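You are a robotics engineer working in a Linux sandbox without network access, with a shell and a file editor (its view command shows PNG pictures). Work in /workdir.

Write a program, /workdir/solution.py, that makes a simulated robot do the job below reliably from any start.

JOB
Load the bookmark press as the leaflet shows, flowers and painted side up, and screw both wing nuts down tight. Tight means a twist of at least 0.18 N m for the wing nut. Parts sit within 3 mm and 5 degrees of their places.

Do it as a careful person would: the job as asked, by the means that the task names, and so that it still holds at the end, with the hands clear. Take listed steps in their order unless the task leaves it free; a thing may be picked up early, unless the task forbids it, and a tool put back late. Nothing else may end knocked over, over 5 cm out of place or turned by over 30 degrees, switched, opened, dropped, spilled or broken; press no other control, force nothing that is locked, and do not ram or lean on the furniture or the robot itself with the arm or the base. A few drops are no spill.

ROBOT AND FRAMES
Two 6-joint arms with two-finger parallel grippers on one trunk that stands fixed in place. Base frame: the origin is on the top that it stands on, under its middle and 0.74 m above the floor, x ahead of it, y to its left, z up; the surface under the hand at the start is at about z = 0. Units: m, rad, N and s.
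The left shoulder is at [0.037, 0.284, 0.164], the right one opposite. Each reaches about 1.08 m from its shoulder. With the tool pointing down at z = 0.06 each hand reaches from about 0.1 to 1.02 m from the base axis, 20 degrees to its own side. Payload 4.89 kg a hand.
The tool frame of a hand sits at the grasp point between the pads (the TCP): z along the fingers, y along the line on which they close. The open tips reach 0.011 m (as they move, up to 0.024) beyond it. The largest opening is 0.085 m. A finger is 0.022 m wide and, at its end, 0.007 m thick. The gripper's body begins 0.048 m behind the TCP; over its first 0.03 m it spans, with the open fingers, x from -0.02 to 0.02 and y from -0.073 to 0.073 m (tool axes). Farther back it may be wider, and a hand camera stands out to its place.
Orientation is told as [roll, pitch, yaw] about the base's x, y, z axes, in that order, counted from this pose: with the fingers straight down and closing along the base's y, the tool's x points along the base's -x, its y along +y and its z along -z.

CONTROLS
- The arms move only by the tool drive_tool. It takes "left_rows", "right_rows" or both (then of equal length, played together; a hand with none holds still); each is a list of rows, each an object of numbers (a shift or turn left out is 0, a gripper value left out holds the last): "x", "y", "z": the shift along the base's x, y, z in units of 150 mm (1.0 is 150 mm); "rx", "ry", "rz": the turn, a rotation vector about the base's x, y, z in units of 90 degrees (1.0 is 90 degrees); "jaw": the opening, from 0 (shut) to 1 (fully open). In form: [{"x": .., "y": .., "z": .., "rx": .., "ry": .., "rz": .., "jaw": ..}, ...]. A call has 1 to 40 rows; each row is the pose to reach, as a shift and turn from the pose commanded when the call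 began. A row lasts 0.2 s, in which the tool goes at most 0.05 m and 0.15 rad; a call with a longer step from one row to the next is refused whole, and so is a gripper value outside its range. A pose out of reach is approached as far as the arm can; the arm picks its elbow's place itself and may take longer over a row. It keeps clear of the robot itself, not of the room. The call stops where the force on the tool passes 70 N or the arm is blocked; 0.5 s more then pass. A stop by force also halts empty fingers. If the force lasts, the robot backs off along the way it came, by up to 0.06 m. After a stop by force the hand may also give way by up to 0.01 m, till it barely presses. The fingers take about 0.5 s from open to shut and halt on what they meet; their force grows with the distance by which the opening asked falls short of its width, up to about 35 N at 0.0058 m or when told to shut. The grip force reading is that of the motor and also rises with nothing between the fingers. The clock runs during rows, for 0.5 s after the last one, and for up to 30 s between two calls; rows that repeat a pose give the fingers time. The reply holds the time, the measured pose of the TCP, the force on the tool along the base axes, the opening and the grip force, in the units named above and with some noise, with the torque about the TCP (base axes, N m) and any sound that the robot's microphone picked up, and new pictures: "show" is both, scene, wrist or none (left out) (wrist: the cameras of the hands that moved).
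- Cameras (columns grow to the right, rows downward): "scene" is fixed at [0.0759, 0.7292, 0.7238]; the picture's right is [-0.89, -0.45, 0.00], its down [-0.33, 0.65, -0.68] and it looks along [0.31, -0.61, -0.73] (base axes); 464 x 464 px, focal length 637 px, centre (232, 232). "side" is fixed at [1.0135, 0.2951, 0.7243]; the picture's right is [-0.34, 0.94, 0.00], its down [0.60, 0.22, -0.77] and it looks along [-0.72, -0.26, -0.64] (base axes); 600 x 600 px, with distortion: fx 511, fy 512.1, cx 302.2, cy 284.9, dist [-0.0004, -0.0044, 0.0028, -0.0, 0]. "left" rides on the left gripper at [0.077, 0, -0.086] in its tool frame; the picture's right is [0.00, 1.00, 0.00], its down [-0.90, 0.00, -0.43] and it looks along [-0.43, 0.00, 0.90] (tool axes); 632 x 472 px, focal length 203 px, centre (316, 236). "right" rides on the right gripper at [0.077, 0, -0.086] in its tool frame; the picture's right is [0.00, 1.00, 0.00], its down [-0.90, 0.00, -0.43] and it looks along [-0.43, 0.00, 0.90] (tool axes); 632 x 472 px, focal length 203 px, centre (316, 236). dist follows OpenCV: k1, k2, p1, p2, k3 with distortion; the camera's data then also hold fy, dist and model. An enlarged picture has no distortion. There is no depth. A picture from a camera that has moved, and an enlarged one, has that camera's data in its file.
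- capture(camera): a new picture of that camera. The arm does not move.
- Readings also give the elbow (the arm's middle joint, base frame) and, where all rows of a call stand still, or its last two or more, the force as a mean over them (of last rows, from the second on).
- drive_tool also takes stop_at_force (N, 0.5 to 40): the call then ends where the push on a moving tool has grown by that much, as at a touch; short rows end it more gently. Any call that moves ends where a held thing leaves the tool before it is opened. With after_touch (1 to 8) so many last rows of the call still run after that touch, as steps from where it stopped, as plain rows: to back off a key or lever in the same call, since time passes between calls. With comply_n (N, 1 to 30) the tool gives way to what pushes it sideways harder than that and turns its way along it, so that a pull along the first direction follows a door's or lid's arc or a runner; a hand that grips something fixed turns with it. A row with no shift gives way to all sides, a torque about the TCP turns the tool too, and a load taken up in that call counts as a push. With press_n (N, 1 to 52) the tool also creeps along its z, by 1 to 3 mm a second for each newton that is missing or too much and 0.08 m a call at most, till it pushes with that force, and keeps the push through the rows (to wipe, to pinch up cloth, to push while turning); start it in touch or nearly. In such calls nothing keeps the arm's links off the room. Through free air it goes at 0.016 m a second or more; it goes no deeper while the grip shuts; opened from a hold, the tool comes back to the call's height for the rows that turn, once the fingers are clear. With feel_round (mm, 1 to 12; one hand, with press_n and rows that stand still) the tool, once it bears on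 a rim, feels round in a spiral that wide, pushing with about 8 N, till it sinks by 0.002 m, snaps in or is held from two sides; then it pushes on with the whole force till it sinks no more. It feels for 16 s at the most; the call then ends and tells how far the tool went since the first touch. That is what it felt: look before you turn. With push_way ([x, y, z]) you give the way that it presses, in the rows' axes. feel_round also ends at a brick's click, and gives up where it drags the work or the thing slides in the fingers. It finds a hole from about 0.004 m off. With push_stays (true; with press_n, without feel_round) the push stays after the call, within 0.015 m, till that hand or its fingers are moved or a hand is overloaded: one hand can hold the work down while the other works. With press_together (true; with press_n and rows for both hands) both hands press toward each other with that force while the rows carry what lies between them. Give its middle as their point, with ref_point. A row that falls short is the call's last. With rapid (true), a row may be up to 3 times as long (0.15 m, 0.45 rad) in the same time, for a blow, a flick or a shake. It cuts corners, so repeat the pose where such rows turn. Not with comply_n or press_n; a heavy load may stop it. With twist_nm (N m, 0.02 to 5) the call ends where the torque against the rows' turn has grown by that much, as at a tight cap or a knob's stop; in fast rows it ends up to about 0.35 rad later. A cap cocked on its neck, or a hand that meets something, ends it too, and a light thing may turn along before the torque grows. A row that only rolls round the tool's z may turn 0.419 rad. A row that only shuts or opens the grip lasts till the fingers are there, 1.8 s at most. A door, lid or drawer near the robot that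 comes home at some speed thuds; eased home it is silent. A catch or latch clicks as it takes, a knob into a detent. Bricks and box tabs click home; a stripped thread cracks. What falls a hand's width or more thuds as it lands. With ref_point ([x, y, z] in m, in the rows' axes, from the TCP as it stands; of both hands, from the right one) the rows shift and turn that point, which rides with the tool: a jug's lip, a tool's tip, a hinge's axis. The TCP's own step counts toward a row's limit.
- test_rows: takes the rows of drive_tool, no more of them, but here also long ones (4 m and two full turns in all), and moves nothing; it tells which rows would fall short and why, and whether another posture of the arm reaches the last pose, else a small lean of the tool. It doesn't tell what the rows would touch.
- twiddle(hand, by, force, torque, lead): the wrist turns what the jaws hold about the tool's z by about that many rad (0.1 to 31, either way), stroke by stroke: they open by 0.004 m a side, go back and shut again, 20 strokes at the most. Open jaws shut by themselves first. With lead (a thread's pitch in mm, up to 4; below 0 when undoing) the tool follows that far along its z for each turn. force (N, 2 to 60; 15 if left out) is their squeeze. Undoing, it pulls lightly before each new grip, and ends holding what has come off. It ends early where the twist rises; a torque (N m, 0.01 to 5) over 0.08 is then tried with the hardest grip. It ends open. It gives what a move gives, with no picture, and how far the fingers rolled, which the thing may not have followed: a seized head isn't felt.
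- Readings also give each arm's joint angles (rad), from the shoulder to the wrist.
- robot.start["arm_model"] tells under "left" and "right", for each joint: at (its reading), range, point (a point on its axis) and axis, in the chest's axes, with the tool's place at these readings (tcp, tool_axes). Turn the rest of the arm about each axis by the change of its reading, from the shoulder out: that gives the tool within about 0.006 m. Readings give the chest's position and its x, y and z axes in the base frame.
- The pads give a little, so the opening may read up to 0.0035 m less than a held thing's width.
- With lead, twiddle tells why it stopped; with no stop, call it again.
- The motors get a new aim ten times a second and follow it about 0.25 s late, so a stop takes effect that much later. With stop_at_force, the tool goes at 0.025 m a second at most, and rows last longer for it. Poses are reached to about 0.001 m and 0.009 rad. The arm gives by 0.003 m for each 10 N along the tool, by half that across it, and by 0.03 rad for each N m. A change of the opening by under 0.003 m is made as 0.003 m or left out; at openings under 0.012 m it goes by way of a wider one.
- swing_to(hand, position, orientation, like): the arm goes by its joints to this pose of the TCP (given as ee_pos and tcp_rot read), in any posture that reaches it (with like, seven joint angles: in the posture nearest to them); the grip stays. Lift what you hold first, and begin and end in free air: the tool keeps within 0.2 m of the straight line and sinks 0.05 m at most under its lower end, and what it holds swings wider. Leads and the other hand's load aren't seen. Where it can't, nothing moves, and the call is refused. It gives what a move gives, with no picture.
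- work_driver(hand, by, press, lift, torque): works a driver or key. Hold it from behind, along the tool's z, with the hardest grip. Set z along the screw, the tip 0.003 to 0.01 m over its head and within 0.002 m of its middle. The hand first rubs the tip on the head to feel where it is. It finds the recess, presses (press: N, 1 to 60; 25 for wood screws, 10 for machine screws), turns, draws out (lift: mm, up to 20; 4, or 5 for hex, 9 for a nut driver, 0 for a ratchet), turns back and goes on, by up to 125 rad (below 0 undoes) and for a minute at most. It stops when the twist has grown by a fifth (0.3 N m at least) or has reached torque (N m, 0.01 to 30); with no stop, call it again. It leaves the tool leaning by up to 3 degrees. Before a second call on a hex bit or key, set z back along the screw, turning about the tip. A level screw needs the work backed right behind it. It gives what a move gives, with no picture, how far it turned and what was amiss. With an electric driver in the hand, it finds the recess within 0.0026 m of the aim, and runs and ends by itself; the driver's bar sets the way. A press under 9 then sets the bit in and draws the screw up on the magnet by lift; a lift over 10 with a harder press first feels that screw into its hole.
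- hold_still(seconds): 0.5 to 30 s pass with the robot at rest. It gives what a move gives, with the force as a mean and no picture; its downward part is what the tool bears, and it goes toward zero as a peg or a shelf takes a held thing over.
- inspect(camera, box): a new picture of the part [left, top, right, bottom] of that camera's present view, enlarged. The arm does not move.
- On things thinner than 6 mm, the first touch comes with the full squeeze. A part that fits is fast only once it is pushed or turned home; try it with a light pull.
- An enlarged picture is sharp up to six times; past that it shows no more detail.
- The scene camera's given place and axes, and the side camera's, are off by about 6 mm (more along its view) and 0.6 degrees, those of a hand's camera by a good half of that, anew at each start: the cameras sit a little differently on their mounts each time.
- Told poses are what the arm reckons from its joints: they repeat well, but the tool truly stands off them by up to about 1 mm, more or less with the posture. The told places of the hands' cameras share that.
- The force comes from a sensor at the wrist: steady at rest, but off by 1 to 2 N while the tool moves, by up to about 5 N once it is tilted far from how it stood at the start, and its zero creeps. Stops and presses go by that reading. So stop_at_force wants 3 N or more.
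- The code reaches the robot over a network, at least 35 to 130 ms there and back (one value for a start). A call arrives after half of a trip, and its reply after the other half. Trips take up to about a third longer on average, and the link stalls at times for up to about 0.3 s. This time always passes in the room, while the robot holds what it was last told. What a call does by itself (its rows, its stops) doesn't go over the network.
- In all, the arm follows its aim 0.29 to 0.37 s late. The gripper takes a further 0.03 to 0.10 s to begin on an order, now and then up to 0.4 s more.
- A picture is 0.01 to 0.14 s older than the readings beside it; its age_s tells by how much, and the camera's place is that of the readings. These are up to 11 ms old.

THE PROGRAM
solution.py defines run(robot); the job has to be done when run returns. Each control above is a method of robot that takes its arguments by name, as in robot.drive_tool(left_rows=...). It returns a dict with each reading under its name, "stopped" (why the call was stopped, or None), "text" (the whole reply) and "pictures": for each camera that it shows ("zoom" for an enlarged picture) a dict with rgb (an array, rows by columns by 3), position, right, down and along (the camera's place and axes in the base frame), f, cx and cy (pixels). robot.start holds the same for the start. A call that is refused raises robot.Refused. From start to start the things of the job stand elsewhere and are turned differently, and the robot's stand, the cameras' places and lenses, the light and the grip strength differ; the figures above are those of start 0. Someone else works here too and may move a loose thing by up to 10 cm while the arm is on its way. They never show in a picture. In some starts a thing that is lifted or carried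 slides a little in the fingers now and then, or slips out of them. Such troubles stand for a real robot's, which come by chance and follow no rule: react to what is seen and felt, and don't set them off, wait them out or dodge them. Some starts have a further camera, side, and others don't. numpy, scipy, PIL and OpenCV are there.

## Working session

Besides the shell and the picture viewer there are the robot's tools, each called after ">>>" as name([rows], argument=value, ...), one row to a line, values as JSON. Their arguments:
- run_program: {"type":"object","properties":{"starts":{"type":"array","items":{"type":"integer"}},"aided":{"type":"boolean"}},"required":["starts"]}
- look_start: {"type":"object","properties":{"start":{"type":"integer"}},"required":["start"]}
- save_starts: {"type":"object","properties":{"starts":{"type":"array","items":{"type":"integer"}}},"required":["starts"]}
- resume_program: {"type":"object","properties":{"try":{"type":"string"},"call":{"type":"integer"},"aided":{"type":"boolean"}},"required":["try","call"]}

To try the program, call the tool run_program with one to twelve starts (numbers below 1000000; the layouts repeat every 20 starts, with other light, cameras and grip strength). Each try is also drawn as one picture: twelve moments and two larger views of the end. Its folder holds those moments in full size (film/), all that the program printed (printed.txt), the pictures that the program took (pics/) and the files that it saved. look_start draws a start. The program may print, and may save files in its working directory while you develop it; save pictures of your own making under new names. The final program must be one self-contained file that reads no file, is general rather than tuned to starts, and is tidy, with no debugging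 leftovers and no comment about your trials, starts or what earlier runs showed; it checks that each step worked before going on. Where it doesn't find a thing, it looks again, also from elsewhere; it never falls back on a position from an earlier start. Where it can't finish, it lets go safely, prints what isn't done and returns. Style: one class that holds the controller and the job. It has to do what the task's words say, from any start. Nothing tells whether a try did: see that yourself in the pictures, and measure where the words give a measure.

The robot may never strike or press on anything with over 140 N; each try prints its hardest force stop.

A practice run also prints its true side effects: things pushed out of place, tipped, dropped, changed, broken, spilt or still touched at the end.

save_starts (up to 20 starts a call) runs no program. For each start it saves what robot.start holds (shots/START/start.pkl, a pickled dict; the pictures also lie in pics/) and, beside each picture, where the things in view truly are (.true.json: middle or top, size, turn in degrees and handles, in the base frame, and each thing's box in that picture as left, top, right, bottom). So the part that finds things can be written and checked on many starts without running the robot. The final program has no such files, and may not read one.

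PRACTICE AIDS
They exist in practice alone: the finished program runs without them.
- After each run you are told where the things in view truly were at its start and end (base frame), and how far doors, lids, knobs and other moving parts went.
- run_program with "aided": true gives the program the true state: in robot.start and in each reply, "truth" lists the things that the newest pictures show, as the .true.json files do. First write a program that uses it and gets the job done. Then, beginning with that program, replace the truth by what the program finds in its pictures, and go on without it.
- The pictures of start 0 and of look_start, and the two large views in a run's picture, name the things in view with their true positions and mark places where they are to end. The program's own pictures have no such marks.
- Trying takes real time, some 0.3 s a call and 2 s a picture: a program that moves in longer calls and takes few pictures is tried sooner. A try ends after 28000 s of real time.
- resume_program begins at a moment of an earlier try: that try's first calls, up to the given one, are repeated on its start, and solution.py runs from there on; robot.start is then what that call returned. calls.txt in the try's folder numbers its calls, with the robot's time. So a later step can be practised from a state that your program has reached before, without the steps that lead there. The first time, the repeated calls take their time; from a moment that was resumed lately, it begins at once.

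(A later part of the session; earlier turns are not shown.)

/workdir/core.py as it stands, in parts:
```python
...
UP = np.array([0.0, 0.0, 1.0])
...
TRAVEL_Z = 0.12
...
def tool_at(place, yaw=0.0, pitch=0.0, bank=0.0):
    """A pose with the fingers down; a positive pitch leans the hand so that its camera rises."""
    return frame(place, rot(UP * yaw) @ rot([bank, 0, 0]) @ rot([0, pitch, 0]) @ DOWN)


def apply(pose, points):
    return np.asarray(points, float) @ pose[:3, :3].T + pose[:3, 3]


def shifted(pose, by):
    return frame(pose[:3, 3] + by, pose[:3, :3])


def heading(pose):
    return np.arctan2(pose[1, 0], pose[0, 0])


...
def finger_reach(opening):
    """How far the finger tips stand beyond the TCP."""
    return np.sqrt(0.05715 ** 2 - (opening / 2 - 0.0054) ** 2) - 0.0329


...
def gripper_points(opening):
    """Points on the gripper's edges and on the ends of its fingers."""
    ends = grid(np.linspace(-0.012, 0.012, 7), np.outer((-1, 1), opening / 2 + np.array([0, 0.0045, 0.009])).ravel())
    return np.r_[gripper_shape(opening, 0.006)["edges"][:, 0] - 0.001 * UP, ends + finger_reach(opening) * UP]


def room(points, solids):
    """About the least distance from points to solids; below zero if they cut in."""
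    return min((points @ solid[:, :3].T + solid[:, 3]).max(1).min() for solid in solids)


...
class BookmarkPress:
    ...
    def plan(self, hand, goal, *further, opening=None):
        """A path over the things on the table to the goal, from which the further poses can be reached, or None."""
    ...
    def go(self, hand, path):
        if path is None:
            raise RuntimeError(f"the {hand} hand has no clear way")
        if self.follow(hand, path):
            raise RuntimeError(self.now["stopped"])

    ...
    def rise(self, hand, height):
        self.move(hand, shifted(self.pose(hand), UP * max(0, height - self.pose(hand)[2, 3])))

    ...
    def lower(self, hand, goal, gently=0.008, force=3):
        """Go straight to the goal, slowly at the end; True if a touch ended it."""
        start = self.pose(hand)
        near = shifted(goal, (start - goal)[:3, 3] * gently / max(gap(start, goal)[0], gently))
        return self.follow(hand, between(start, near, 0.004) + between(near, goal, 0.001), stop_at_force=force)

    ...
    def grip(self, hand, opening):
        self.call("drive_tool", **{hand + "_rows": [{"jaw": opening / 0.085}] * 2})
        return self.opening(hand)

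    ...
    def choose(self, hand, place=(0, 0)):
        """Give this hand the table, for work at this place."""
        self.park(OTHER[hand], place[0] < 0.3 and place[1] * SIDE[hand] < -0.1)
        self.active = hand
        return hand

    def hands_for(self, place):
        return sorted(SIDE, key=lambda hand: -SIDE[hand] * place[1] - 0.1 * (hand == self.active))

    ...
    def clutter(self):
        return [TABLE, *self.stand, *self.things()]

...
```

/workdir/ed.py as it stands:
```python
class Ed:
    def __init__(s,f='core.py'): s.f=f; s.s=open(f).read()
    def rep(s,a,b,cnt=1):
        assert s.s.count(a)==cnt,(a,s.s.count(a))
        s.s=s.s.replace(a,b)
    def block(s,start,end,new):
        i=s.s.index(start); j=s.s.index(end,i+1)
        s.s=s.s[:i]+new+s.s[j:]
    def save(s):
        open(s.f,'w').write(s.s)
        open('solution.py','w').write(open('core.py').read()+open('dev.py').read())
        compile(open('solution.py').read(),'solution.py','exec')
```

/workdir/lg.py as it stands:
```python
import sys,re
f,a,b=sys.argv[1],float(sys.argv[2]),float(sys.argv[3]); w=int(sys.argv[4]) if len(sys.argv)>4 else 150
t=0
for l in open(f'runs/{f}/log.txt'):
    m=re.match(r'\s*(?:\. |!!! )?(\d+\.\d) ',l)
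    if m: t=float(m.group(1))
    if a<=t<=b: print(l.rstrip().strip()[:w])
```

>>> run_program(starts=[843,848,853,854,855,856,858,851], aided=true)

```text
start 843: the program ran to its end; ended at 1208 s after 824 calls; force stops 0; side effects: none; picture: runs/078_start843/film.png
truly, at the start (base frame, m): bookmark press base middle [0.352, 0.046, 0.031], turned 134.0 degrees; corrugated card middle [0.337, 0.251, 0.021], turned 0.0 degrees; pansy blotter middle [0.379, -0.305, 0.022], turned 15.0 degrees; corrugated card middle [0.357, -0.224, 0.021], turned 15.0 degrees; daisy blotter middle [0.336, 0.419, 0.022], turned 0.0 degrees; corrugated card middle [0.336, 0.335, 0.021], turned 0.0 degrees; painted press board middle [0.335, -0.143, 0.025], turned 15.0 degrees; wing nut middle [0.171, 0.272, 0.016], turned -18.0 degrees; wing nut middle [0.162, -0.167, 0.016], turned -58.0 degrees; bookmark press leaflet middle [0.61, 0.073, 0.133], turned -89.0 degrees; blotter rest board middle [0.325, -0.233, 0.01], turned -75.0 degrees; bud vase middle [0.85, 0.0, 0.067], turned 0.0 degrees; brush washer bowl middle [0.96, 0.202, 0.083], turned 90.0 degrees; brush washer scrub mat middle [0.96, 0.2, 0.057], turned to -0.0 degrees (shut 0.0, open 360.0); brush washer middle [0.979, 0.2, 0.026], turned 90.0 degrees
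truly, at the end (base frame, m): bookmark press base middle [0.354, 0.047, 0.031], turned 133.0 degrees; corrugated card middle [0.355, 0.046, 0.031], turned -47.0 degrees; pansy blotter middle [0.354, 0.047, 0.026], turned -46.0 degrees; corrugated card middle [0.355, 0.046, 0.022], turned -46.0 degrees; daisy blotter middle [0.355, 0.047, 0.035], turned -47.0 degrees; corrugated card middle [0.355, 0.046, 0.04], turned -47.0 degrees; painted press board middle [0.355, 0.047, 0.048], turned -47.0 degrees; wing nut middle [0.408, -0.01, 0.063], turned -50.0 degrees; wing nut middle [0.3, 0.103, 0.063], turned -54.0 degrees
truly, parts that move: brush washer scrub mat turns from 0 (shut) to 360 (open) degrees: -0 at the start, -0 to -0 on the way, -0 at the end
The press is loaded and both wing nuts are tight.
566 see_held_nut: the wing nut is not seen in the

start 848: the program ran to its end; ended at 1069 s after 798 calls; force stops 0; side effects: none; picture: runs/078_start848/film.png
truly, at the start (base frame, m): bookmark press base middle [0.261, -0.128, 0.031], turned -155.0 degrees; corrugated card middle [0.332, 0.104, 0.021], turned 6.0 degrees; pansy blotter middle [0.317, -0.481, 0.022], turned -6.0 degrees; corrugated card middle [0.325, -0.397, 0.021], turned -6.0 degrees; daisy blotter middle [0.316, 0.271, 0.022], turned 6.0 degrees; corrugated card middle [0.324, 0.187, 0.021], turned 6.0 degrees; painted press board middle [0.333, -0.313, 0.025], turned -6.0 degrees; wing nut middle [0.361, 0.004, 0.007], turned -10.0 degrees; wing nut middle [0.196, -0.42, 0.016], turned -82.0 degrees; bookmark press leaflet middle [0.568, -0.1, 0.133], turned -91.0 degrees; brush washer plug middle [0.774, 0.05, 0.06], turned 90.0 degrees; card rest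 board middle [0.291, 0.184, 0.01], turned -84.0 degrees; bud vase middle [0.8, -0.15, 0.067], turned 0.0 degrees
truly, at the end (base frame, m): bookmark press base middle [0.262, -0.124, 0.031], turned -159.0 degrees; corrugated card middle [0.261, -0.124, 0.031], turned 21.0 degrees; pansy blotter middle [0.262, -0.123, 0.026], turned 21.0 degrees; corrugated card middle [0.262, -0.124, 0.022], turned 22.0 degrees; daisy blotter middle [0.262, -0.123, 0.035], turned 22.0 degrees; corrugated card middle [0.262, -0.123, 0.04], turned 21.0 degrees; painted press board middle [0.262, -0.123, 0.048], turned 21.0 degrees; wing nut middle [0.19, -0.152, 0.063], turned -114.0 degrees; wing nut middle [0.335, -0.095, 0.063], turned -50.0 degrees
truly, parts that move: pencil sharpener shavings tray slides from 0 (shut) to 55 (open) mm: 0 at the start, 0 to 0 on the way, 0 at the end
The press is loaded and both wing nuts are tight.
480 take_nut: the left hand does not hold its part

start 853: the program ran to its end; ended at 1329 s after 904 calls; force stops 0; side effects: none; picture: runs/078_start853/film.png
truly, at the start (base frame, m): bookmark press base middle [0.332, 0.079, 0.031], turned -82.0 degrees; corrugated card middle [0.376, 0.26, 0.021], turned -1.0 degrees; pansy blotter middle [0.363, -0.317, 0.022], turned 20.0 degrees; corrugated card middle [0.334, -0.238, 0.021], turned 20.0 degrees; daisy blotter middle [0.378, 0.428, 0.022], turned -1.0 degrees; corrugated card middle [0.377, 0.344, 0.021], turned -1.0 degrees; painted press board middle [0.306, -0.159, 0.025], turned 20.0 degrees; wing nut middle [0.172, 0.196, 0.007], turned 88.0 degrees; wing nut middle [0.239, -0.349, 0.016], turned 21.0 degrees; bookmark press leaflet middle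 [0.611, 0.044, 0.133], turned -90.0 degrees; blotter rest board middle [0.303, -0.249, 0.01], turned -70.0 degrees; brush washer bowl middle [0.96, 0.202, 0.083], turned 90.0 degrees; brush washer scrub mat middle [0.96, 0.2, 0.057], turned to -0.0 degrees (shut 0.0, open 360.0); bud vase middle [0.85, 0.0, 0.067], turned 0.0 degrees; card rest board middle [0.344, 0.344, 0.01], turned -91.0 degrees; paint palette middle [0.9, 0.43, 0.006], turned 12.0 degrees
truly, at the end (base frame, m): bookmark press base middle [0.333, 0.077, 0.031], turned -83.0 degrees; corrugated card middle [0.332, 0.077, 0.031], turned -83.0 degrees; pansy blotter middle [0.333, 0.077, 0.026], turned -83.0 degrees; corrugated card middle [0.332, 0.078, 0.022], turned -82.0 degrees; daisy blotter middle [0.332, 0.076, 0.035], turned -83.0 degrees; corrugated card middle [0.332, 0.077, 0.04], turned -83.0 degrees; painted press board middle [0.333, 0.077, 0.048], turned -83.0 degrees; wing nut middle [0.323, 0.154, 0.063], turned -47.0 degrees; wing nut middle [0.343, 0.0, 0.063], turned 134.0 degrees; card rest board middle [0.344, 0.344, 0.01], turned -91.0 degrees
truly, parts that move: brush washer scrub mat turns from 0 (shut) to 360 (open) degrees: -0 at the start, -0 to -0 on the way, -0 at the end
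The press is loaded and both wing nuts are tight.
934 take_nut: the left hand does not hold its part

start 854: the program ran to its end; ended at 1373 s after 998 calls; force stops 0; side effects: none; picture: runs/078_start854/film.png
truly, at the start (base frame, m): bookmark press base middle [0.275, -0.003, 0.031], turned 23.0 degrees; corrugated card middle [0.323, 0.201, 0.021], turned -4.0 degrees; pansy blotter middle [0.329, -0.387, 0.022], turned 5.0 degrees; corrugated card middle [0.321, -0.304, 0.021], turned 5.0 degrees; daisy blotter middle [0.335, 0.369, 0.022], turned -4.0 degrees; corrugated card middle [0.329, 0.285, 0.021], turned -4.0 degrees; painted press board middle [0.314, -0.22, 0.025], turned 5.0 degrees; wing nut middle [0.195, 0.397, 0.016], turned 29.0 degrees; wing nut middle [0.119, -0.14, 0.007], turned 66.0 degrees; bookmark press leaflet middle [0.565, -0.002, 0.133], turned -92.0 degrees; brush washer plug middle [0.774, 0.15, 0.06], turned 90.0 degrees; blotter rest board middle [0.289, -0.306, 0.01], turned -85.0 degrees; bud vase middle [0.8, -0.05, 0.067], turned 0.0 degrees; pencil sharpener crank middle [0.887, -0.26, 0.119], turned to -0.0 degrees (shut 0.0, open 360.0); brush washer cord middle [0.813, 0.145, 0.009]; brush washer bowl middle [0.91, 0.152, 0.083], turned 90.0 degrees
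truly, at the end (base frame, m): bookmark press base middle [0.276, -0.001, 0.031], turned 22.0 degrees; corrugated card middle [0.276, -0.002, 0.031], turned 22.0 degrees; pansy blotter middle [0.277, -0.001, 0.026], turned 22.0 degrees; corrugated card middle [0.276, -0.001, 0.022], turned 22.0 degrees; daisy blotter middle [0.276, -0.002, 0.035], turned 22.0 degrees; corrugated card middle [0.276, -0.002, 0.04], turned 22.0 degrees; painted press board middle [0.277, -0.001, 0.048], turned 22.0 degrees; wing nut middle [0.349, 0.028, 0.063], turned -49.0 degrees; wing nut middle [0.204, -0.031, 0.063], turned -46.0 degrees
truly, parts that move: pencil sharpener crank turns from 0 (shut) to 360 (open) degrees: -0 at the start, -0 to -0 on the way, -0 at the end
The press is loaded and both wing nuts are tight.
376 slip_on: row 8 (left hand): SLIP; the commande; 896 take_nut: row 4 (right hand): SLIP; the comman; 955 see_held_nut: the wing nut is not seen in the

start 855: the program ran to its end; ended at 1089 s after 747 calls; force stops 0; side effects: none; picture: runs/078_start855/film.png
truly, at the start (base frame, m): bookmark press base middle [0.273, 0.019, 0.031], turned 37.0 degrees; corrugated card middle [0.371, 0.247, 0.021], turned 2.0 degrees; pansy blotter middle [0.368, -0.319, 0.022], turned 4.0 degrees; corrugated card middle [0.362, -0.235, 0.021], turned 4.0 degrees; daisy blotter middle [0.365, 0.415, 0.022], turned 2.0 degrees; corrugated card middle [0.368, 0.331, 0.021], turned 2.0 degrees; painted press board middle [0.357, -0.152, 0.025], turned 4.0 degrees; wing nut middle [0.423, 0.473, 0.007], turned -22.0 degrees; wing nut middle [0.213, -0.34, 0.016], turned -10.0 degrees; bookmark press leaflet middle [0.597, 0.019, 0.133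], turned -91.0 degrees; card rest board middle [0.335, 0.33, 0.01], turned -88.0 degrees; pencil sharpener crank middle [0.937, -0.21, 0.119], turned to -0.0 degrees (shut 0.0, open 360.0); bud vase middle [0.85, 0.0, 0.067], turned 0.0 degrees; brush washer cord middle [0.863, 0.195, 0.009]; blotter rest board middle [0.329, -0.238, 0.01], turned -86.0 degrees
truly, at the end (base frame, m): bookmark press base middle [0.272, 0.018, 0.031], turned 37.0 degrees; corrugated card middle [0.272, 0.018, 0.04], turned 36.0 degrees; pansy blotter middle [0.273, 0.018, 0.026], turned 36.0 degrees; corrugated card middle [0.272, 0.018, 0.022], turned 37.0 degrees; daisy blotter middle [0.272, 0.018, 0.035], turned 36.0 degrees; corrugated card middle [0.272, 0.018, 0.031], turned 37.0 degrees; painted press board middle [0.273, 0.018, 0.048], turned 36.0 degrees; wing nut middle [0.21, -0.028, 0.063], turned -46.0 degrees; wing nut middle [0.335, 0.065, 0.063], turned -44.0 degrees; card rest board middle [0.335, 0.33, 0.01], turned -88.0 degrees
truly, parts that move: pencil sharpener crank turns from 0 (shut) to 360 (open) degrees: -0 at the start, -0 to -0 on the way, -0 at the end
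The press is loaded and both wing nuts are tight.

start 856: the program ran to its end; ended at 1172 s after 924 calls; force stops 0; side effects: none; picture: runs/078_start856/film.png
truly, at the start (base frame, m): bookmark press base middle [0.294, 0.111, 0.031], turned 143.0 degrees; corrugated card middle [0.305, 0.299, 0.021], turned -4.0 degrees; pansy blotter middle [0.324, -0.263, 0.022], turned 14.0 degrees; corrugated card middle [0.305, -0.181, 0.021], turned 14.0 degrees; daisy blotter middle [0.318, 0.467, 0.022], turned -4.0 degrees; corrugated card middle [0.311, 0.383, 0.021], turned -4.0 degrees; painted press board middle [0.285, -0.1, 0.025], turned 14.0 degrees; wing nut middle [0.168, 0.342, 0.016], turned -74.0 degrees; wing nut middle [0.111, -0.112, 0.016], turned -52.0 degrees; bookmark press leaflet middle [0.567, 0.098, 0.133], turned -91.0 degrees; bud vase middle [0.8, 0.05, 0.067], turned 0.0 degrees; pencil sharpener crank middle [0.887, -0.16, 0.119], turned to -0.0 degrees (shut 0.0, open 360.0); pencil sharpener shavings tray middle [0.826, -0.16, 0.021], slid to 0.0 (shut 0.0, open 0.055); card rest board middle [0.278, 0.386, 0.01], turned -94.0 degrees; blotter rest board middle [0.272, -0.189, 0.01], turned -76.0 degrees; brush washer plug middle [0.774, 0.25, 0.06], turned 90.0 degrees
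truly, at the end (base frame, m): bookmark press base middle [0.295, 0.11, 0.031], turned 142.0 degrees; corrugated card middle [0.294, 0.11, 0.04], turned -38.0 degrees; pansy blotter middle [0.294, 0.11, 0.026], turned -37.0 degrees; corrugated card middle [0.294, 0.11, 0.022], turned -37.0 degrees; daisy blotter middle [0.295, 0.11, 0.035], turned -38.0 degrees; corrugated card middle [0.295, 0.11, 0.031], turned -38.0 degrees; painted press board middle [0.294, 0.11, 0.048], turned -38.0 degrees; wing nut middle [0.233, 0.158, 0.063], turned 136.0 degrees; wing nut middle [0.357, 0.062, 0.063], turned -46.0 degrees
truly, parts that move: pencil sharpener crank turns from 0 (shut) to 360 (open) degrees: -0 at the start, -0 to -0 on the way, -0 at the end; pencil sharpener shavings tray slides from 0 (shut) to 55 (open) mm: 0 at the start, 0 to 0 on the way, 0 at the end
The press is loaded and both wing nuts are tight.
386 take_sheet: row 4 (right hand): SLIP; the comm

start 858: the program ran to its end; ended at 1080 s after 753 calls; force stops 0; side effects: none; picture: runs/078_start858/film.png
truly, at the start (base frame, m): bookmark press base middle [0.317, 0.001, 0.031], turned 125.0 degrees; corrugated card middle [0.309, 0.182, 0.021], turned 5.0 degrees; pansy blotter middle [0.338, -0.369, 0.022], turned 0.0 degrees; corrugated card middle [0.338, -0.285, 0.021], turned 0.0 degrees; daisy blotter middle [0.293, 0.349, 0.022], turned 5.0 degrees; corrugated card middle [0.301, 0.265, 0.021], turned 5.0 degrees; painted press board middle [0.338, -0.201, 0.025], turned 0.0 degrees; wing nut middle [0.115, -0.17, 0.007], turned 121.0 degrees; bookmark press leaflet middle [0.565, -0.04, 0.133], turned -91.0 degrees; brush washer plug middle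 [0.774, 0.15, 0.06], turned 90.0 degrees; bud vase middle [0.8, -0.05, 0.067], turned 0.0 degrees; brush washer cord middle [0.813, 0.145, 0.009]; blotter rest board middle [0.305, -0.285, 0.01], turned -90.0 degrees; paint tube middle [0.89, -0.06, 0.064], turned 90.0 degrees; brush washer bowl middle [0.91, 0.152, 0.083], turned 90.0 degrees; brush washer scrub mat middle [0.91, 0.15, 0.057], turned to -0.0 degrees (shut 0.0, open 360.0)
truly, at the end (base frame, m): bookmark press base middle [0.318, 0.002, 0.031], turned 125.0 degrees; corrugated card middle [0.319, 0.001, 0.031], turned -55.0 degrees; pansy blotter middle [0.318, 0.001, 0.026], turned -55.0 degrees; corrugated card middle [0.319, 0.002, 0.022], turned -55.0 degrees; daisy blotter middle [0.319, 0.001, 0.035], turned -55.0 degrees; corrugated card middle [0.318, 0.002, 0.04], turned -56.0 degrees; painted press board middle [0.319, 0.002, 0.048], turned -56.0 degrees; wing nut middle [0.274, 0.066, 0.063], turned -47.0 degrees; wing nut middle [0.362, -0.063, 0.063], turned -48.0 degrees
truly, parts that move: brush washer scrub mat turns from 0 (shut) to 360 (open) degrees: -0 at the start, -0 to -0 on the way, -0 at the end; pencil sharpener shavings tray slides from 0 (shut) to 55 (open) mm: 0 at the start, 0 to 0 on the way, 0 at the end; pencil sharpener crank turns from 0 (shut) to 360 (open) degrees: -0 at the start, -0 to -0 on the way, -0 at the end
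The press is loaded and both wing nuts are tight.

start 851: the program ran to its end; ended at 1276 s after 913 calls; force stops 0; side effects: none; picture: runs/078_start851/film.png
truly, at the start (base frame, m): bookmark press base middle [0.329, -0.005, 0.031], turned -142.0 degrees; corrugated card middle [0.328, 0.192, 0.021], turned -2.0 degrees; pansy blotter middle [0.376, -0.353, 0.022], turned 11.0 degrees; corrugated card middle [0.36, -0.27, 0.021], turned 11.0 degrees; daisy blotter middle [0.335, 0.36, 0.022], turned -2.0 degrees; corrugated card middle [0.332, 0.276, 0.021], turned -2.0 degrees; painted press board middle [0.345, -0.188, 0.025], turned 11.0 degrees; wing nut middle [0.461, 0.115, 0.007], turned -151.0 degrees; wing nut middle [0.231, -0.36, 0.016], turned 126.0 degrees; bookmark press leaflet middle [0.607, 0.0, 0.133], turned -90.0 degrees; bud vase middle [0.85, -0.05, 0.067], turned 0.0 degrees; blotter rest board middle [0.328, -0.276, 0.01], turned -79.0 degrees; brush washer bowl middle [0.96, 0.152, 0.083], turned 90.0 degrees; brush washer scrub mat middle [0.96, 0.15, 0.057], turned to -0.0 degrees (shut 0.0, open 360.0); paint tube middle [0.94, -0.06, 0.064], turned 90.0 degrees; brush washer middle [0.979, 0.15, 0.026], turned 90.0 degrees
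truly, at the end (base frame, m): bookmark press base middle [0.329, -0.003, 0.031], turned -144.0 degrees; corrugated card middle [0.329, -0.004, 0.031], turned 36.0 degrees; pansy blotter middle [0.329, -0.003, 0.026], turned 36.0 degrees; corrugated card middle [0.329, -0.003, 0.022], turned 36.0 degrees; daisy blotter middle [0.328, -0.003, 0.035], turned 36.0 degrees; corrugated card middle [0.328, -0.003, 0.04], turned 35.0 degrees; painted press board middle [0.328, -0.003, 0.048], turned 35.0 degrees; wing nut middle [0.265, -0.049, 0.063], turned -48.0 degrees; wing nut middle [0.392, 0.042, 0.063], turned 129.0 degrees
truly, parts that move: brush washer scrub mat turns from 0 (shut) to 360 (open) degrees: -0 at the start, -0 to -0 on the way, -0 at the end; pencil sharpener crank turns from 0 (shut) to 360 (open) degrees: -0 at the start, -0 to -0 on the way, -0 at the end
The press is loaded and both wing nuts are tight.
528 take_nut: the left hand does not hold its part
```

```bash
cd /workdir; for s in 843 848 853 854 855 856 858 851; do echo "== $s"; grep -E "level_nut|take_nut|pinches|HOLD 0.0[0-3]|!!!|start_thread" runs/078_start$s/log.txt | grep -v "HOLD 0.05" | awk '/level_nut/{f=1} f' | cut -c1-130 | sed 's/^ *//' | awk '/[0-9] level_nut/{l=$0; next} /-> level_nut +False/{next} /-> level_nut/{print l " PRESSED"; next} {print}' | head -70; done
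```

```text
== 843
503.4 level_nut [172.7 271.3 15.8 h-18.7 t89.4] PRESSED
537.4 take_nut [168.9 272.8 15.8 h-17.8 t89.3]
pinches 20 [(34, 91), (47, 101), (63, 111), (66, 91)] roll 22
HOLD 0.0132 32.5 4.9
!!! 565.5 see_held_nut the wing nut is not seen in the hand
-> take_nut  (right [-5.7 -0.7 16.0 h-90.2 t90.1])  
588.5 take_nut [376.1 -307.2 18.0 h157.2 t0.6]
pinches 36 [(-96, 179), (-96, 179), (-66, 179), (-66, 179)] roll 0
HOLD 0.032 31.9 4.1
-> take_nut  (right [0.0 -0.3 22.0 h90.2 t178.7])  
607.1 start_thread right [0.0 -0.3 22.0 h90.2 t178.7]
864.3 take_nut [154.8 -169.3 9.6 h-81.9 t153.4]
pinches 16 [(122, 27), (144, 36), (149, 27), (152, 27)] roll -5
HOLD 0.0324 32.2 4.5
-> take_nut  (right [-2.1 -0.2 14.7 h-92.3 t30.9])  
909.7 take_nut [371.5 -307.2 14.4 h-178.2 t117.9]
pinches 16 [(81, 82), (118, 62), (118, 62), (139, 72)] roll -1
HOLD 0.0324 32.9 4.4
-> take_nut  (right [0.7 -0.3 21.8 h-90.8 t81.8])  
956.6 take_nut [375.9 -307.3 18.0 h89.3 t0.6]
pinches 36 [(-96, 179), (-96, 179), (-66, 179), (-66, 179)] roll 1
HOLD 0.032 31.7 4.1
-> take_nut  (right [-0.2 -0.3 22.2 h90.2 t179.1])  
976.0 start_thread right [-0.2 -0.3 22.2 h90.2 t179.1]
== 848
457.8 take_nut [195.4 -417.6 15.9 h-82.4 t89.3]
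pinches 20 [(36, 91), (54, 101), (68, 91), (68, 91)] roll 18
HOLD 0.0168 0.0 2.0
!!! 480.0 take_nut the left hand does not hold its part
500.1 take_nut [213.9 -416.9 18.0 h136.1 t0.5]
pinches 36 [(-93, 180), (-93, 180), (-33, 180), (-33, 180)] roll 0
HOLD 0.032 32.2 4.3
-> take_nut  (left [-0.3 0.1 21.2 h89.8 t179.3])  
525.7 start_thread left [-0.3 0.1 21.2 h89.8 t179.3]
771.0 take_nut [360.5 3.6 6.9 h-10.1 t89.5]
pinches 33 [(16, 110), (21, 100), (28, 90), (54, 125)] roll 1
HOLD 0.032 31.9 4.3
-> take_nut  (left [-6.2 0.0 19.1 h-89.5 t100.2])  
813.0 take_nut [308.4 269.1 18.0 h90.1 t0.7]
pinches 36 [(-96, 179), (-96, 179), (-66, 179), (-66, 179)] roll -1
HOLD 0.032 32.1 4.3
-> take_nut  (left [-0.2 0.1 22.2 h90.7 t179.7])  
831.9 start_thread left [-0.2 0.1 22.2 h90.7 t179.7]
== 853
514.7 take_nut [171.5 196.1 6.8 h88.8 t90.4]
pinches 36 [(16, 110), (22, 100), (29, 90), (48, 140)] roll -1
HOLD 0.032 31.7 4.5
-> take_nut  (left [-5.1 -0.2 18.7 h-89.8 t107.5])  
565.5 take_nut [368.9 427.9 18.0 h90.1 t1.0]
pinches 36 [(-96, 179), (-96, 179), (-66, 179), (-66, 179)] roll 1
HOLD 0.032 31.8 4.2
-> take_nut  (left [-0.6 -0.1 21.8 h90.5 t179.6])  
584.8 start_thread left [-0.6 -0.1 21.8 h90.5 t179.6]
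823.2 level_nut [236.6 -349.4 15.8 h20.4 t90.4] PRESSED
857.9 take_nut [236.6 -349.2 15.8 h20.2 t90.3]
pinches 20 [(37, 90), (55, 100), (69, 90), (69, 90)] roll 18
HOLD 0.0312 31.7 4.2
-> take_nut  (left [-6.1 -1.1 16.2 h-80.5 t89.4])  
915.9 take_nut [379.0 425.9 18.0 h169.2 t0.6]
pinches 36 [(-96, 179), (-96, 179), (-66, 179), (-66, 179)] roll 0
HOLD 0.006 0.0 3.4
!!! 933.5 take_nut the left hand does not hold its part
1026.6 take_nut [362.3 362.5 18.0 h167.1 t0.7]
pinches 36 [(-93, 179), (-93, 179), (-33, 179), (-33, 179)] roll -1
HOLD 0.032 31.8 4.3
-> take_nut  (left [0.1 -0.1 21.6 h89.9 t179.0])  
1049.3 start_thread left [0.1 -0.1 21.6 h89.9 t179.0]
1074.0 take_nut [369.5 426.8 18.0 h89.8 t1.0]
pinches 36 [(-96, 179), (-96, 179), (-66, 179), (-66, 179)] roll 1
HOLD 0.032 31.5 4.5
-> take_nut  (left [-0.0 -0.0 21.5 h-89.8 t179.2])  
1095.3 start_thread left [-0.0 -0.0 21.5 h-89.8 t179.2]
== 854
575.2 take_nut [118.6 -139.9 6.9 h67.0 t89.1]
pinches 36 [(17, 111), (21, 101), (28, 91), (47, 141)] roll -1
HOLD 0.0321 32.8 4.2
-> take_nut  (right [-1.8 -0.2 20.2 h-89.8 t110.2])  
624.3 take_nut [319.6 -387.1 18.0 h89.3 t0.6]
pinches 36 [(-96, 179), (-96, 179), (-66, 179), (-66, 179)] roll 0
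HOLD 0.0321 32.5 4.2
-> take_nut  (right [-0.5 0.0 23.2 h89.1 t178.7])  
643.3 start_thread right [-0.5 0.0 23.2 h89.1 t178.7]
873.9 take_nut [196.7 397.8 15.8 h28.5 t90.4]
pinches 20 [(36, 90), (52, 100), (68, 90), (68, 90)] roll -17
HOLD 0.0063 0.1 5.0
!!! 896.4 take_nut stopped in row 4 (right hand): the held thing left the tool; the commanded pose is now the measured one
915.8 take_nut [186.5 408.1 14.2 h-152.8 t121.5]
pinches 13 [(150, 78), (176, 78), (180, 59), (181, 59)] roll 6
HOLD 0.0129 26.2 4.5
!!! 955.1 see_held_nut the wing nut is not seen in the hand
-> take_nut  (right [0.9 0.0 16.8 h121.8 t50.0])  
979.0 level_nut [315.4 -378.1 15.9 h-50.1 t89.1] PRESSED
1004.4 take_nut [318.5 -382.0 16.0 h-50.3 t88.8]
pinches 20 [(34, 91), (48, 101), (66, 91), (66, 111)] roll -18
HOLD 0.0315 31.9 4.2
-> take_nut  (right [-6.2 0.3 16.3 h-90.6 t91.4])  
1045.5 take_nut [322.8 -387.1 17.9 h71.4 t0.3]
pinches 36 [(-96, 180), (-96, 180), (-66, 180), (-66, 180)] roll 0
HOLD 0.0321 32.7 4.0
-> take_nut  (right [-0.4 -0.1 22.8 h89.3 t179.0])  
1064.9 start_thread right [-0.4 -0.1 22.8 h89.3 t179.0]
1089.3 take_nut [319.7 -390.2 18.0 h88.9 t0.5]
pinches 36 [(-96, 179), (-96, 179), (-66, 179), (-66, 179)] roll 0
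HOLD 0.0321 32.9 4.0
-> take_nut  (right [-1.5 0.6 22.1 h89.6 t173.6])  
1125.7 take_nut [320.1 -386.7 18.0 h90.8 t0.6]
pinches 36 [(-96, 179), (-96, 179), (-66, 179), (-66, 179)] roll 0
HOLD 0.0321 33.2 4.0
-> take_nut  (right [-0.1 -0.0 22.3 h90.2 t178.7])  
1144.8 start_thread right [-0.1 -0.0 22.3 h90.2 t178.7]
== 855
504.5 take_nut [210.2 -339.8 15.9 h-10.3 t89.3]
pinches 20 [(35, 91), (50, 101), (67, 91), (67, 91)] roll 18
HOLD 0.0316 36.7 4.3
-> take_nut  (left [-5.8 -0.1 17.0 h-90.1 t89.6])  
549.0 take_nut [361.2 414.4 18.0 h108.5 t0.7]
pinches 36 [(-96, 179), (-96, 179), (-66, 179), (-66, 179)] roll 0
HOLD 0.032 37.5 4.0
-> take_nut  (left [0.7 0.1 22.0 h89.8 t179.8])  
568.2 start_thread left [0.7 0.1 22.0 h89.8 t179.8]
805.7 take_nut [423.5 473.4 7.1 h-22.0 t88.1]
pinches 15 [(68, 112), (71, 102), (79, 92), (103, 142)] roll -1
HOLD 0.0316 38.3 4.4
-> take_nut  (left [-1.7 -0.9 20.9 h-81.8 t110.2])  
851.8 take_nut [358.0 412.7 18.0 h91.0 t0.9]
pinches 36 [(-96, 179), (-96, 179), (-66, 179), (-66, 179)] roll 0
HOLD 0.032 37.9 4.2
-> take_nut  (left [0.3 0.0 22.5 h90.3 t179.5])  
871.2 start_thread left [0.3 0.0 22.5 h90.3 t179.5]
== 856
494.3 take_nut [167.6 343.0 15.8 h-74.9 t89.6]
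pinches 16 [(37, 90), (59, 100), (70, 90), (70, 90)] roll 19
HOLD 0.0268 27.9 4.5
-> take_nut  (left [-0.5 -2.6 24.8 h56.6 t72.1])  
559.2 take_nut [317.2 477.8 14.4 h53.9 t118.4]
pinches 16 [(82, 82), (117, 62), (119, 62), (139, 52)] roll 0
HOLD 0.0324 28.0 4.4
-> take_nut  (left [1.1 -0.1 21.6 h-90.3 t82.4])  
604.8 take_nut [314.2 467.1 18.5 h84.9 t5.1]
pinches 36 [(6, 175), (6, 175), (9, 174), (10, 165)] roll -2
HOLD 0.0324 28.2 4.1
-> take_nut  (left [0.4 -0.1 22.7 h-92.1 t176.3])  
625.5 start_thread left [0.4 -0.1 22.7 h-92.1 t176.3]
857.3 level_nut [109.3 -109.4 15.8 h-52.1 t89.4] PRESSED
889.2 take_nut [112.7 -113.4 15.8 h-51.7 t89.6]
pinches 26 [(34, 90), (45, 100), (62, 110), (66, 90)] roll -17
HOLD 0.0316 28.1 4.4
-> take_nut  (right [-5.5 -0.2 16.6 h-89.4 t90.1])  
930.6 take_nut [319.6 -264.4 18.0 h71.0 t0.6]
pinches 36 [(-96, 179), (-96, 179), (-66, 179), (-66, 179)] roll 1
HOLD 0.032 28.2 4.0
-> take_nut  (right [0.4 -0.2 23.1 h89.6 t178.7])  
949.9 start_thread right [0.4 -0.2 23.1 h89.6 t178.7]
== 858
463.1 take_nut [114.5 -169.7 6.8 h121.1 t90.7]
pinches 36 [(17, 109), (23, 99), (29, 89), (48, 139)] roll 0
HOLD 0.032 42.7 4.3
-> take_nut  (right [-1.1 0.0 20.2 h-88.9 t109.2])  
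515.6 take_nut [328.6 -369.0 18.0 h88.4 t0.6]
pinches 36 [(-96, 179), (-96, 179), (-66, 179), (-66, 179)] roll 0
HOLD 0.032 42.9 4.3
-> take_nut  (right [-0.0 0.0 22.6 h89.3 t178.4])  
535.2 start_thread right [-0.0 0.0 22.6 h89.3 t178.4]
774.7 take_nut [120.0 189.8 6.9 h160.6 t89.1]
pinches 0 [] roll -18
HOLD 0.0136 43.8 4.7
-> take_nut  (right [-0.2 4.9 17.5 h44.9 t114.2])  
828.2 take_nut [319.3 -385.3 18.1 h22.6 t1.6]
pinches 36 [(-97, 178), (-97, 178), (-67, 178), (-67, 178)] roll 0
HOLD 0.032 43.0 4.0
-> take_nut  (right [0.8 0.2 22.1 h90.2 t179.4])  
849.8 start_thread right [0.8 0.2 22.1 h90.2 t179.4]
== 851
463.0 level_nut [232.1 -361.1 15.8 h126.3 t90.2] PRESSED
497.1 take_nut [232.0 -361.3 15.7 h125.1 t93.1]
pinches 10 [(48, 87), (80, 87), (80, 87), (88, 97)] roll 19
HOLD 0.0056 1.3 7.5
!!! 528.3 take_nut the left hand does not hold its part
603.7 take_nut [207.4 -390.0 13.0 h-41.2 t135.6]
pinches 0 [] roll 24
HOLD 0.0269 21.5 4.9
-> take_nut  (left [-2.7 -3.2 19.3 h57.0 t40.3])  
655.0 level_nut [327.2 365.3 15.8 h44.8 t89.5] PRESSED
676.5 take_nut [328.1 361.6 14.5 h48.7 t118.2]
pinches 16 [(82, 82), (118, 62), (119, 62), (141, 52)] roll 1
HOLD 0.0325 20.9 8.9
-> take_nut  (left [1.0 -0.0 21.3 h-89.8 t81.9])  
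726.6 take_nut [331.5 359.5 18.0 h90.9 t0.6]
pinches 36 [(-96, 179), (-96, 179), (-66, 179), (-66, 179)] roll 0
HOLD 0.0318 19.5 4.0
-> take_nut  (left [0.4 0.1 22.1 h90.2 t179.5])  
745.7 start_thread left [0.4 0.1 22.1 h90.2 t179.5]
982.3 take_nut [460.9 115.3 6.8 h-151.2 t90.1]
pinches 34 [(16, 110), (22, 100), (29, 90), (47, 140)] roll 0
HOLD 0.0318 21.4 4.4
-> take_nut  (left [-1.6 -0.1 20.6 h-89.2 t110.4])  
1026.8 take_nut [325.9 359.6 18.0 h88.8 t1.3]
pinches 36 [(-96, 179), (-96, 179), (-66, 179), (-66, 179)] roll 0
HOLD 0.0318 20.3 4.3
-> take_nut  (left [-0.4 0.1 22.0 h89.4 t179.6])  
1046.0 start_thread left [-0.4 0.1 22.0 h89.4 t179.6]
```

```bash
cd /workdir; python3 lg.py 078_start843 495 540 190 | head -50; python3 lg.py 078_start853 815 860 190 | head -40;  python3 lg.py 078_start851 650 680 190 | head -30
```

```text
503.4 level_nut [172.7 271.3 15.8 h-18.7 t89.4]
. 520.6 {'stop_at_force': 3} row 15 (right hand): F by as mu [0.1682, 0.2575, 0.0412] 1.246 F [-0.1, -0.1, 0.6] Mz 0.01 w 0.0176 []
-> level_nut  True
521.9 find_nut
521.9 examine [0.1727 0.2713 0.017 ] ((0 0) (180 0) (30 0) (30 -19) (30 19) (30 -40))
TRUTH wing nut (0.169, 0.273, 0.015) -18.0 90
see_board [0.69, 0.69, 0.53] ['[302.4 335.2 -0.0 h0.4 t0.0]', '[325.0 -232.9 -0.0 h15.1 t0.0]']
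-> best_nut  ([168.9 272.8 16.3 h-17.8 t89.3] 0.6266) [0.63, 0.63, 0.62, 0.62]
-> examine  ([168.9 272.8 16.3 h-17.8 t89.3] 0.6266)
-> find_nut  [168.9 272.8 15.8 h-17.8 t89.3]
537.4 take_nut [168.9 272.8 15.8 h-17.8 t89.3]
pinches 20 [(34, 91), (47, 101), (63, 111), (66, 91)] roll 22
-> best_nut  ([169.5 272.6 15.6 h-17.6 t89.6] 0.6124) [0.61, 0.56]
823.2 level_nut [236.6 -349.4 15.8 h20.4 t90.4]
. 841.0 {'stop_at_force': 3} row 15 (left hand): F by as muc [0.2424, -0.3633, 0.0409] -1.222 F [-0.2, -0.5, 0.2] Mz 0.01 w 0.0184 []
-> level_nut  True
842.3 find_nut
842.3 examine [ 0.2366 -0.3494  0.017 ] ((0 0) (180 0) (30 0) (30 -19) (30 19) (30 -40))
see_board [0.64, 0.64, 0.5] ['[343.5 344.0 -0.0 h-0.6 t0.0]', '[302.9 -249.1 -0.0 h19.6 t0.0]']
-> best_nut  ([236.6 -349.2 16.0 h20.2 t90.3] 0.5907) [0.59, 0.58, 0.58, 0.57]
-> examine  ([236.6 -349.2 16.0 h20.2 t90.3] 0.5907)
-> find_nut  [236.6 -349.2 15.8 h20.2 t90.3]
857.9 take_nut [236.6 -349.2 15.8 h20.2 t90.3]
pinches 20 [(37, 90), (55, 100), (69, 90), (69, 90)] roll 18
-> best_nut  ([236.5 -349.1 15.6 h20.5 t90.5] 0.6131) [0.61, 0.61]
655.0 level_nut [327.2 365.3 15.8 h44.8 t89.5]
. 666.8 {'stop_at_force': 3} row 15 (left hand): F by as muc [0.3386, 0.355, 0.0402] -0.79 F [1.5, 0.9, 1.2] Mz 0.02 w 0.0178 []
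-> level_nut  True
668.1 find_nut
668.1 examine [0.3272 0.3653 0.017 ] ((0 0) (180 0) (30 0) (30 -19) (30 19) (30 -40))
TRUTH wing nut (0.328, 0.361, 0.015) -132.0 118
see_board [0.66, 0.66, 0.24] ['[298.7 277.0 -0.0 h-2.2 t0.0]', '[327.3 -276.1 -0.0 h10.4 t0.0]']
-> best_nut  ([328.1 361.6 14.9 h48.7 t118.2] 0.5745) [0.57, 0.57, 0.57, 0.57]
-> examine  ([328.1 361.6 14.9 h48.7 t118.2] 0.5745)
-> find_nut  [328.1 361.6 14.5 h48.7 t118.2]
676.5 take_nut [328.1 361.6 14.5 h48.7 t118.2]
pinches 16 [(82, 82), (118, 62), (119, 62), (141, 52)] roll 1
-> best_nut  ([327.7 361.7 14.3 h48.1 t118.3] 0.7008) [0.7, 0.67]
```

```bash
cd /workdir; cat > e1.py <<'EOF'
from ed import Ed
e=Ed()
e.block('        opening, place = 0.018','        return False\n\n    def take_nut',
'''        opening, place = 0.018, apply(nut, 0.015 * UP) * [1, 1, 0] + UP * (nut[2, 3] + 0.002)
        for hand, turn in itertools.product(self.hands_for(place), (-np.pi / 2, np.pi / 2)):
            tool = tool_at(place + UP * finger_reach(opening), heading(nut) + turn)
            tipped = shifted(tool, 0.005 * (nut[:3, 2] - UP))   # the wings swing outward as they sink
            if room(apply(tipped, gripper_points(opening)), self.clutter()) < 0:
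                continue
            path = self.plan(self.choose(hand, place), shifted(tool, 0.025 * UP), tool, tipped, opening=opening)
            if path:
                self.grip(hand, opening)
                self.go(hand, path)
                self.lower(hand, tool)
                self.lower(hand, tipped)
                self.rise(hand, TRAVEL_Z)
                return True
''')
e.save()
EOF
python3 e1.py; awk 'length>120' core.py; for s in 848 854 855 856; do grep -E "level_nut \[.* 1[56]\.. .*t(89|90)" runs/078_start$s/log.txt | head -2; grep -E "^mount" runs/078_start$s/log.txt | sed 's/.*boards//' | cut -c1-110; done
```

```text
   450.9 level_nut [195.4 -417.6 15.9 h-82.4 t89.3]
 ['[290.0 183.7 -0.0 h5.5 t0.0]', '[291.4 -396.5 -0.0 h-5.2 t0.0]'] leaflet [470.0 -98.0 0.0 h0.0 t0.0] cpu 90
   867.3 level_nut [196.7 397.8 15.8 h28.5 t90.4]
   979.0 level_nut [315.4 -378.1 15.9 h-50.1 t89.1]
 ['[295.7 287.3 -0.0 h-4.2 t0.0]', '[288.2 -306.1 -0.0 h4.8 t0.0]'] leaflet [458.0 -2.0 0.0 h0.0 t0.0] cpu 204
   498.3 level_nut [210.2 -339.8 15.9 h-10.3 t89.3]
 ['[334.8 330.2 -0.0 h2.0 t0.0]', '[328.6 -237.7 -0.0 h3.8 t0.0]'] leaflet [498.0 26.0 0.0 h0.0 t0.0] cpu 129.
   487.2 level_nut [167.6 343.0 15.8 h-74.9 t89.6]
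   857.3 level_nut [109.3 -109.4 15.8 h-52.1 t89.4]
 ['[278.0 384.8 -0.0 h-4.2 t0.0]', '[271.9 -188.7 -0.0 h13.6 t0.0]'] leaflet [466.0 102.0 0.0 h0.0 t0.0] cpu 1
```

```bash
cd /workdir; cut -c1-260 runs/078_start848/tests.txt | head; echo; cut -c1-260 runs/078_start855/tests.txt | head; python3 lg.py 078_start848 448 480 190 | head -20;  python3 lg.py 078_start855 495 520 190 | head -20
```

```text
TEST 457.8 left hand would fall short: row 24, 25, 26, 27, 28 (row 24: the arm would meet the other arm; short by 0.026 m and 0.0 rad; no clear posture reaches the last pose from here; it does with the tool turned by [-0.209, 0.157, 0.0] rad about the base axe
TEST 457.8 left hand would fall short: row 16, 17, 18, 19 (row 16: the arm would meet the other arm; short by 0.055 m and 0.0 rad; no clear posture reaches the last pose from here; it does with the tool turned by [-0.209, 0.157, 0.0] rad about the base axes)
TEST 457.8 left hand would fall short: row 21, 22, 23, 24, 25, 26, 27 (row 21: the arm would meet the other arm; short by 0.019 m and 0.0 rad; no clear posture reaches the last pose from here; it does with the tool turned by [-0.07, 0.524, 0.0] rad about the b
TEST 457.8 left hand would fall short: row 22, 23, 24, 25, 26, 27, 28 (row 22: the arm would meet the other arm; short by 0.024 m and 0.0 rad; no clear posture reaches the last pose from here; it does with the tool turned by [-0.07, 0.524, 0.0] rad about the b
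TEST 457.8 left hand would fall short: row 21, 22, 23, 24, 25, 26, 27, 28 (row 21: the arm would meet the other arm; short by 0.006 m and 0.0 rad; no clear posture reaches the last pose from here; it does with the tool turned by [-0.07, 0.524, 0.0] rad about t
TEST 457.8 left hand would fall short: row 22, 23, 24, 25, 26, 27, 28, 29 (row 22: the arm would meet the other arm; short by 0.011 m and 0.0 rad; no clear posture reaches the last pose from here; it does with the tool turned by [-0.07, 0.524, 0.0] rad about t
TEST 457.8 left hand would fall short: row 21, 22, 23, 24, 25, 26, 27, 28 (row 21: the arm would meet the other arm; short by 0.033 m and 0.017 rad; no clear posture reaches the last pose from here)
TEST 457.8 left hand would fall short: row 22, 23, 24, 25, 26, 27, 28, 29 (row 22: the arm would meet the other arm; short by 0.038 m and 0.017 rad; no clear posture reaches the last pose from here)
TEST 457.8 left hand would fall short: row 21, 22, 23, 24, 25, 26, 27 (row 21: the arm would meet the other arm; short by 0.006 m and 0.0 rad; no clear posture reaches the last pose from here; it does with the tool turned by [-0.349, 0.384, 0.0] rad about the 
TEST 457.8 left hand would fall short: row 22, 23, 24, 25, 26, 27, 28 (row 22: the arm would meet the other arm; short by 0.009 m and 0.0 rad; no clear posture reaches the last pose from here; it does with the tool turned by [-0.349, 0.384, 0.0] rad about the 

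TEST 504.5 left hand would fall short: row 26 (row 26: the arm would meet the robot's body; short by 0.006 m and 0.0 rad; no clear posture reaches the last pose from here; it does with the tool turned by [0.052, 0.262, 0.0] rad about the base axes)
TEST 504.5 left hand would fall short: row 28 (row 28: the arm would meet the robot's body; short by 0.006 m and 0.0 rad; no clear posture reaches the last pose from here; it does with the tool turned by [0.052, 0.262, 0.0] rad about the base axes)
TEST 504.5 left hand would fall short: row 26 (row 26: the arm would meet the robot's body; short by 0.006 m and 0.0 rad; no clear posture reaches the last pose from here; it does with the tool turned by [-0.262, 0.052, 0.0] rad about the base axes)
TEST 504.5 left hand would fall short: row 28 (row 28: the arm would meet the robot's body; short by 0.006 m and 0.0 rad; no clear posture reaches the last pose from here; it does with the tool turned by [-0.262, 0.052, 0.0] rad about the base axes)
450.9 level_nut [195.4 -417.6 15.9 h-82.4 t89.3]
-> level_nut  False
457.8 take_nut [195.4 -417.6 15.9 h-82.4 t89.3]
pinches 20 [(36, 91), (54, 101), (68, 91), (68, 91)] roll 18
-> best_nut  ([195.4 -417.9 15.9 h-82.5 t89.4] 0.6638) [0.66, 0.66]
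. 476.9 {'stop_at_force': 3} row 12 (left hand): F by as muc [0.1873, -0.4191, 0.0329] -3.009 F [-0.4, -0.5, 1.4] Mz 0.01 w 0.0396 []
. 480.0 {} row 7 (left hand): the held thing left the tool [0.1877, -0.419, 0.0343] -3.007 F [-0.3, -0.4, 2.0] Mz 0.0 w 0.0168 []
HOLD 0.0168 0.0 2.0
!!! 480.0 take_nut the left hand does not hold its part
498.3 level_nut [210.2 -339.8 15.9 h-10.3 t89.3]
-> level_nut  False
504.5 take_nut [210.2 -339.8 15.9 h-10.3 t89.3]
pinches 20 [(35, 91), (50, 101), (67, 91), (67, 91)] roll 18
-> best_nut  ([211.1 -339.3 16.1 h-10.0 t89.8] 0.6615) [0.66, 0.65]
```

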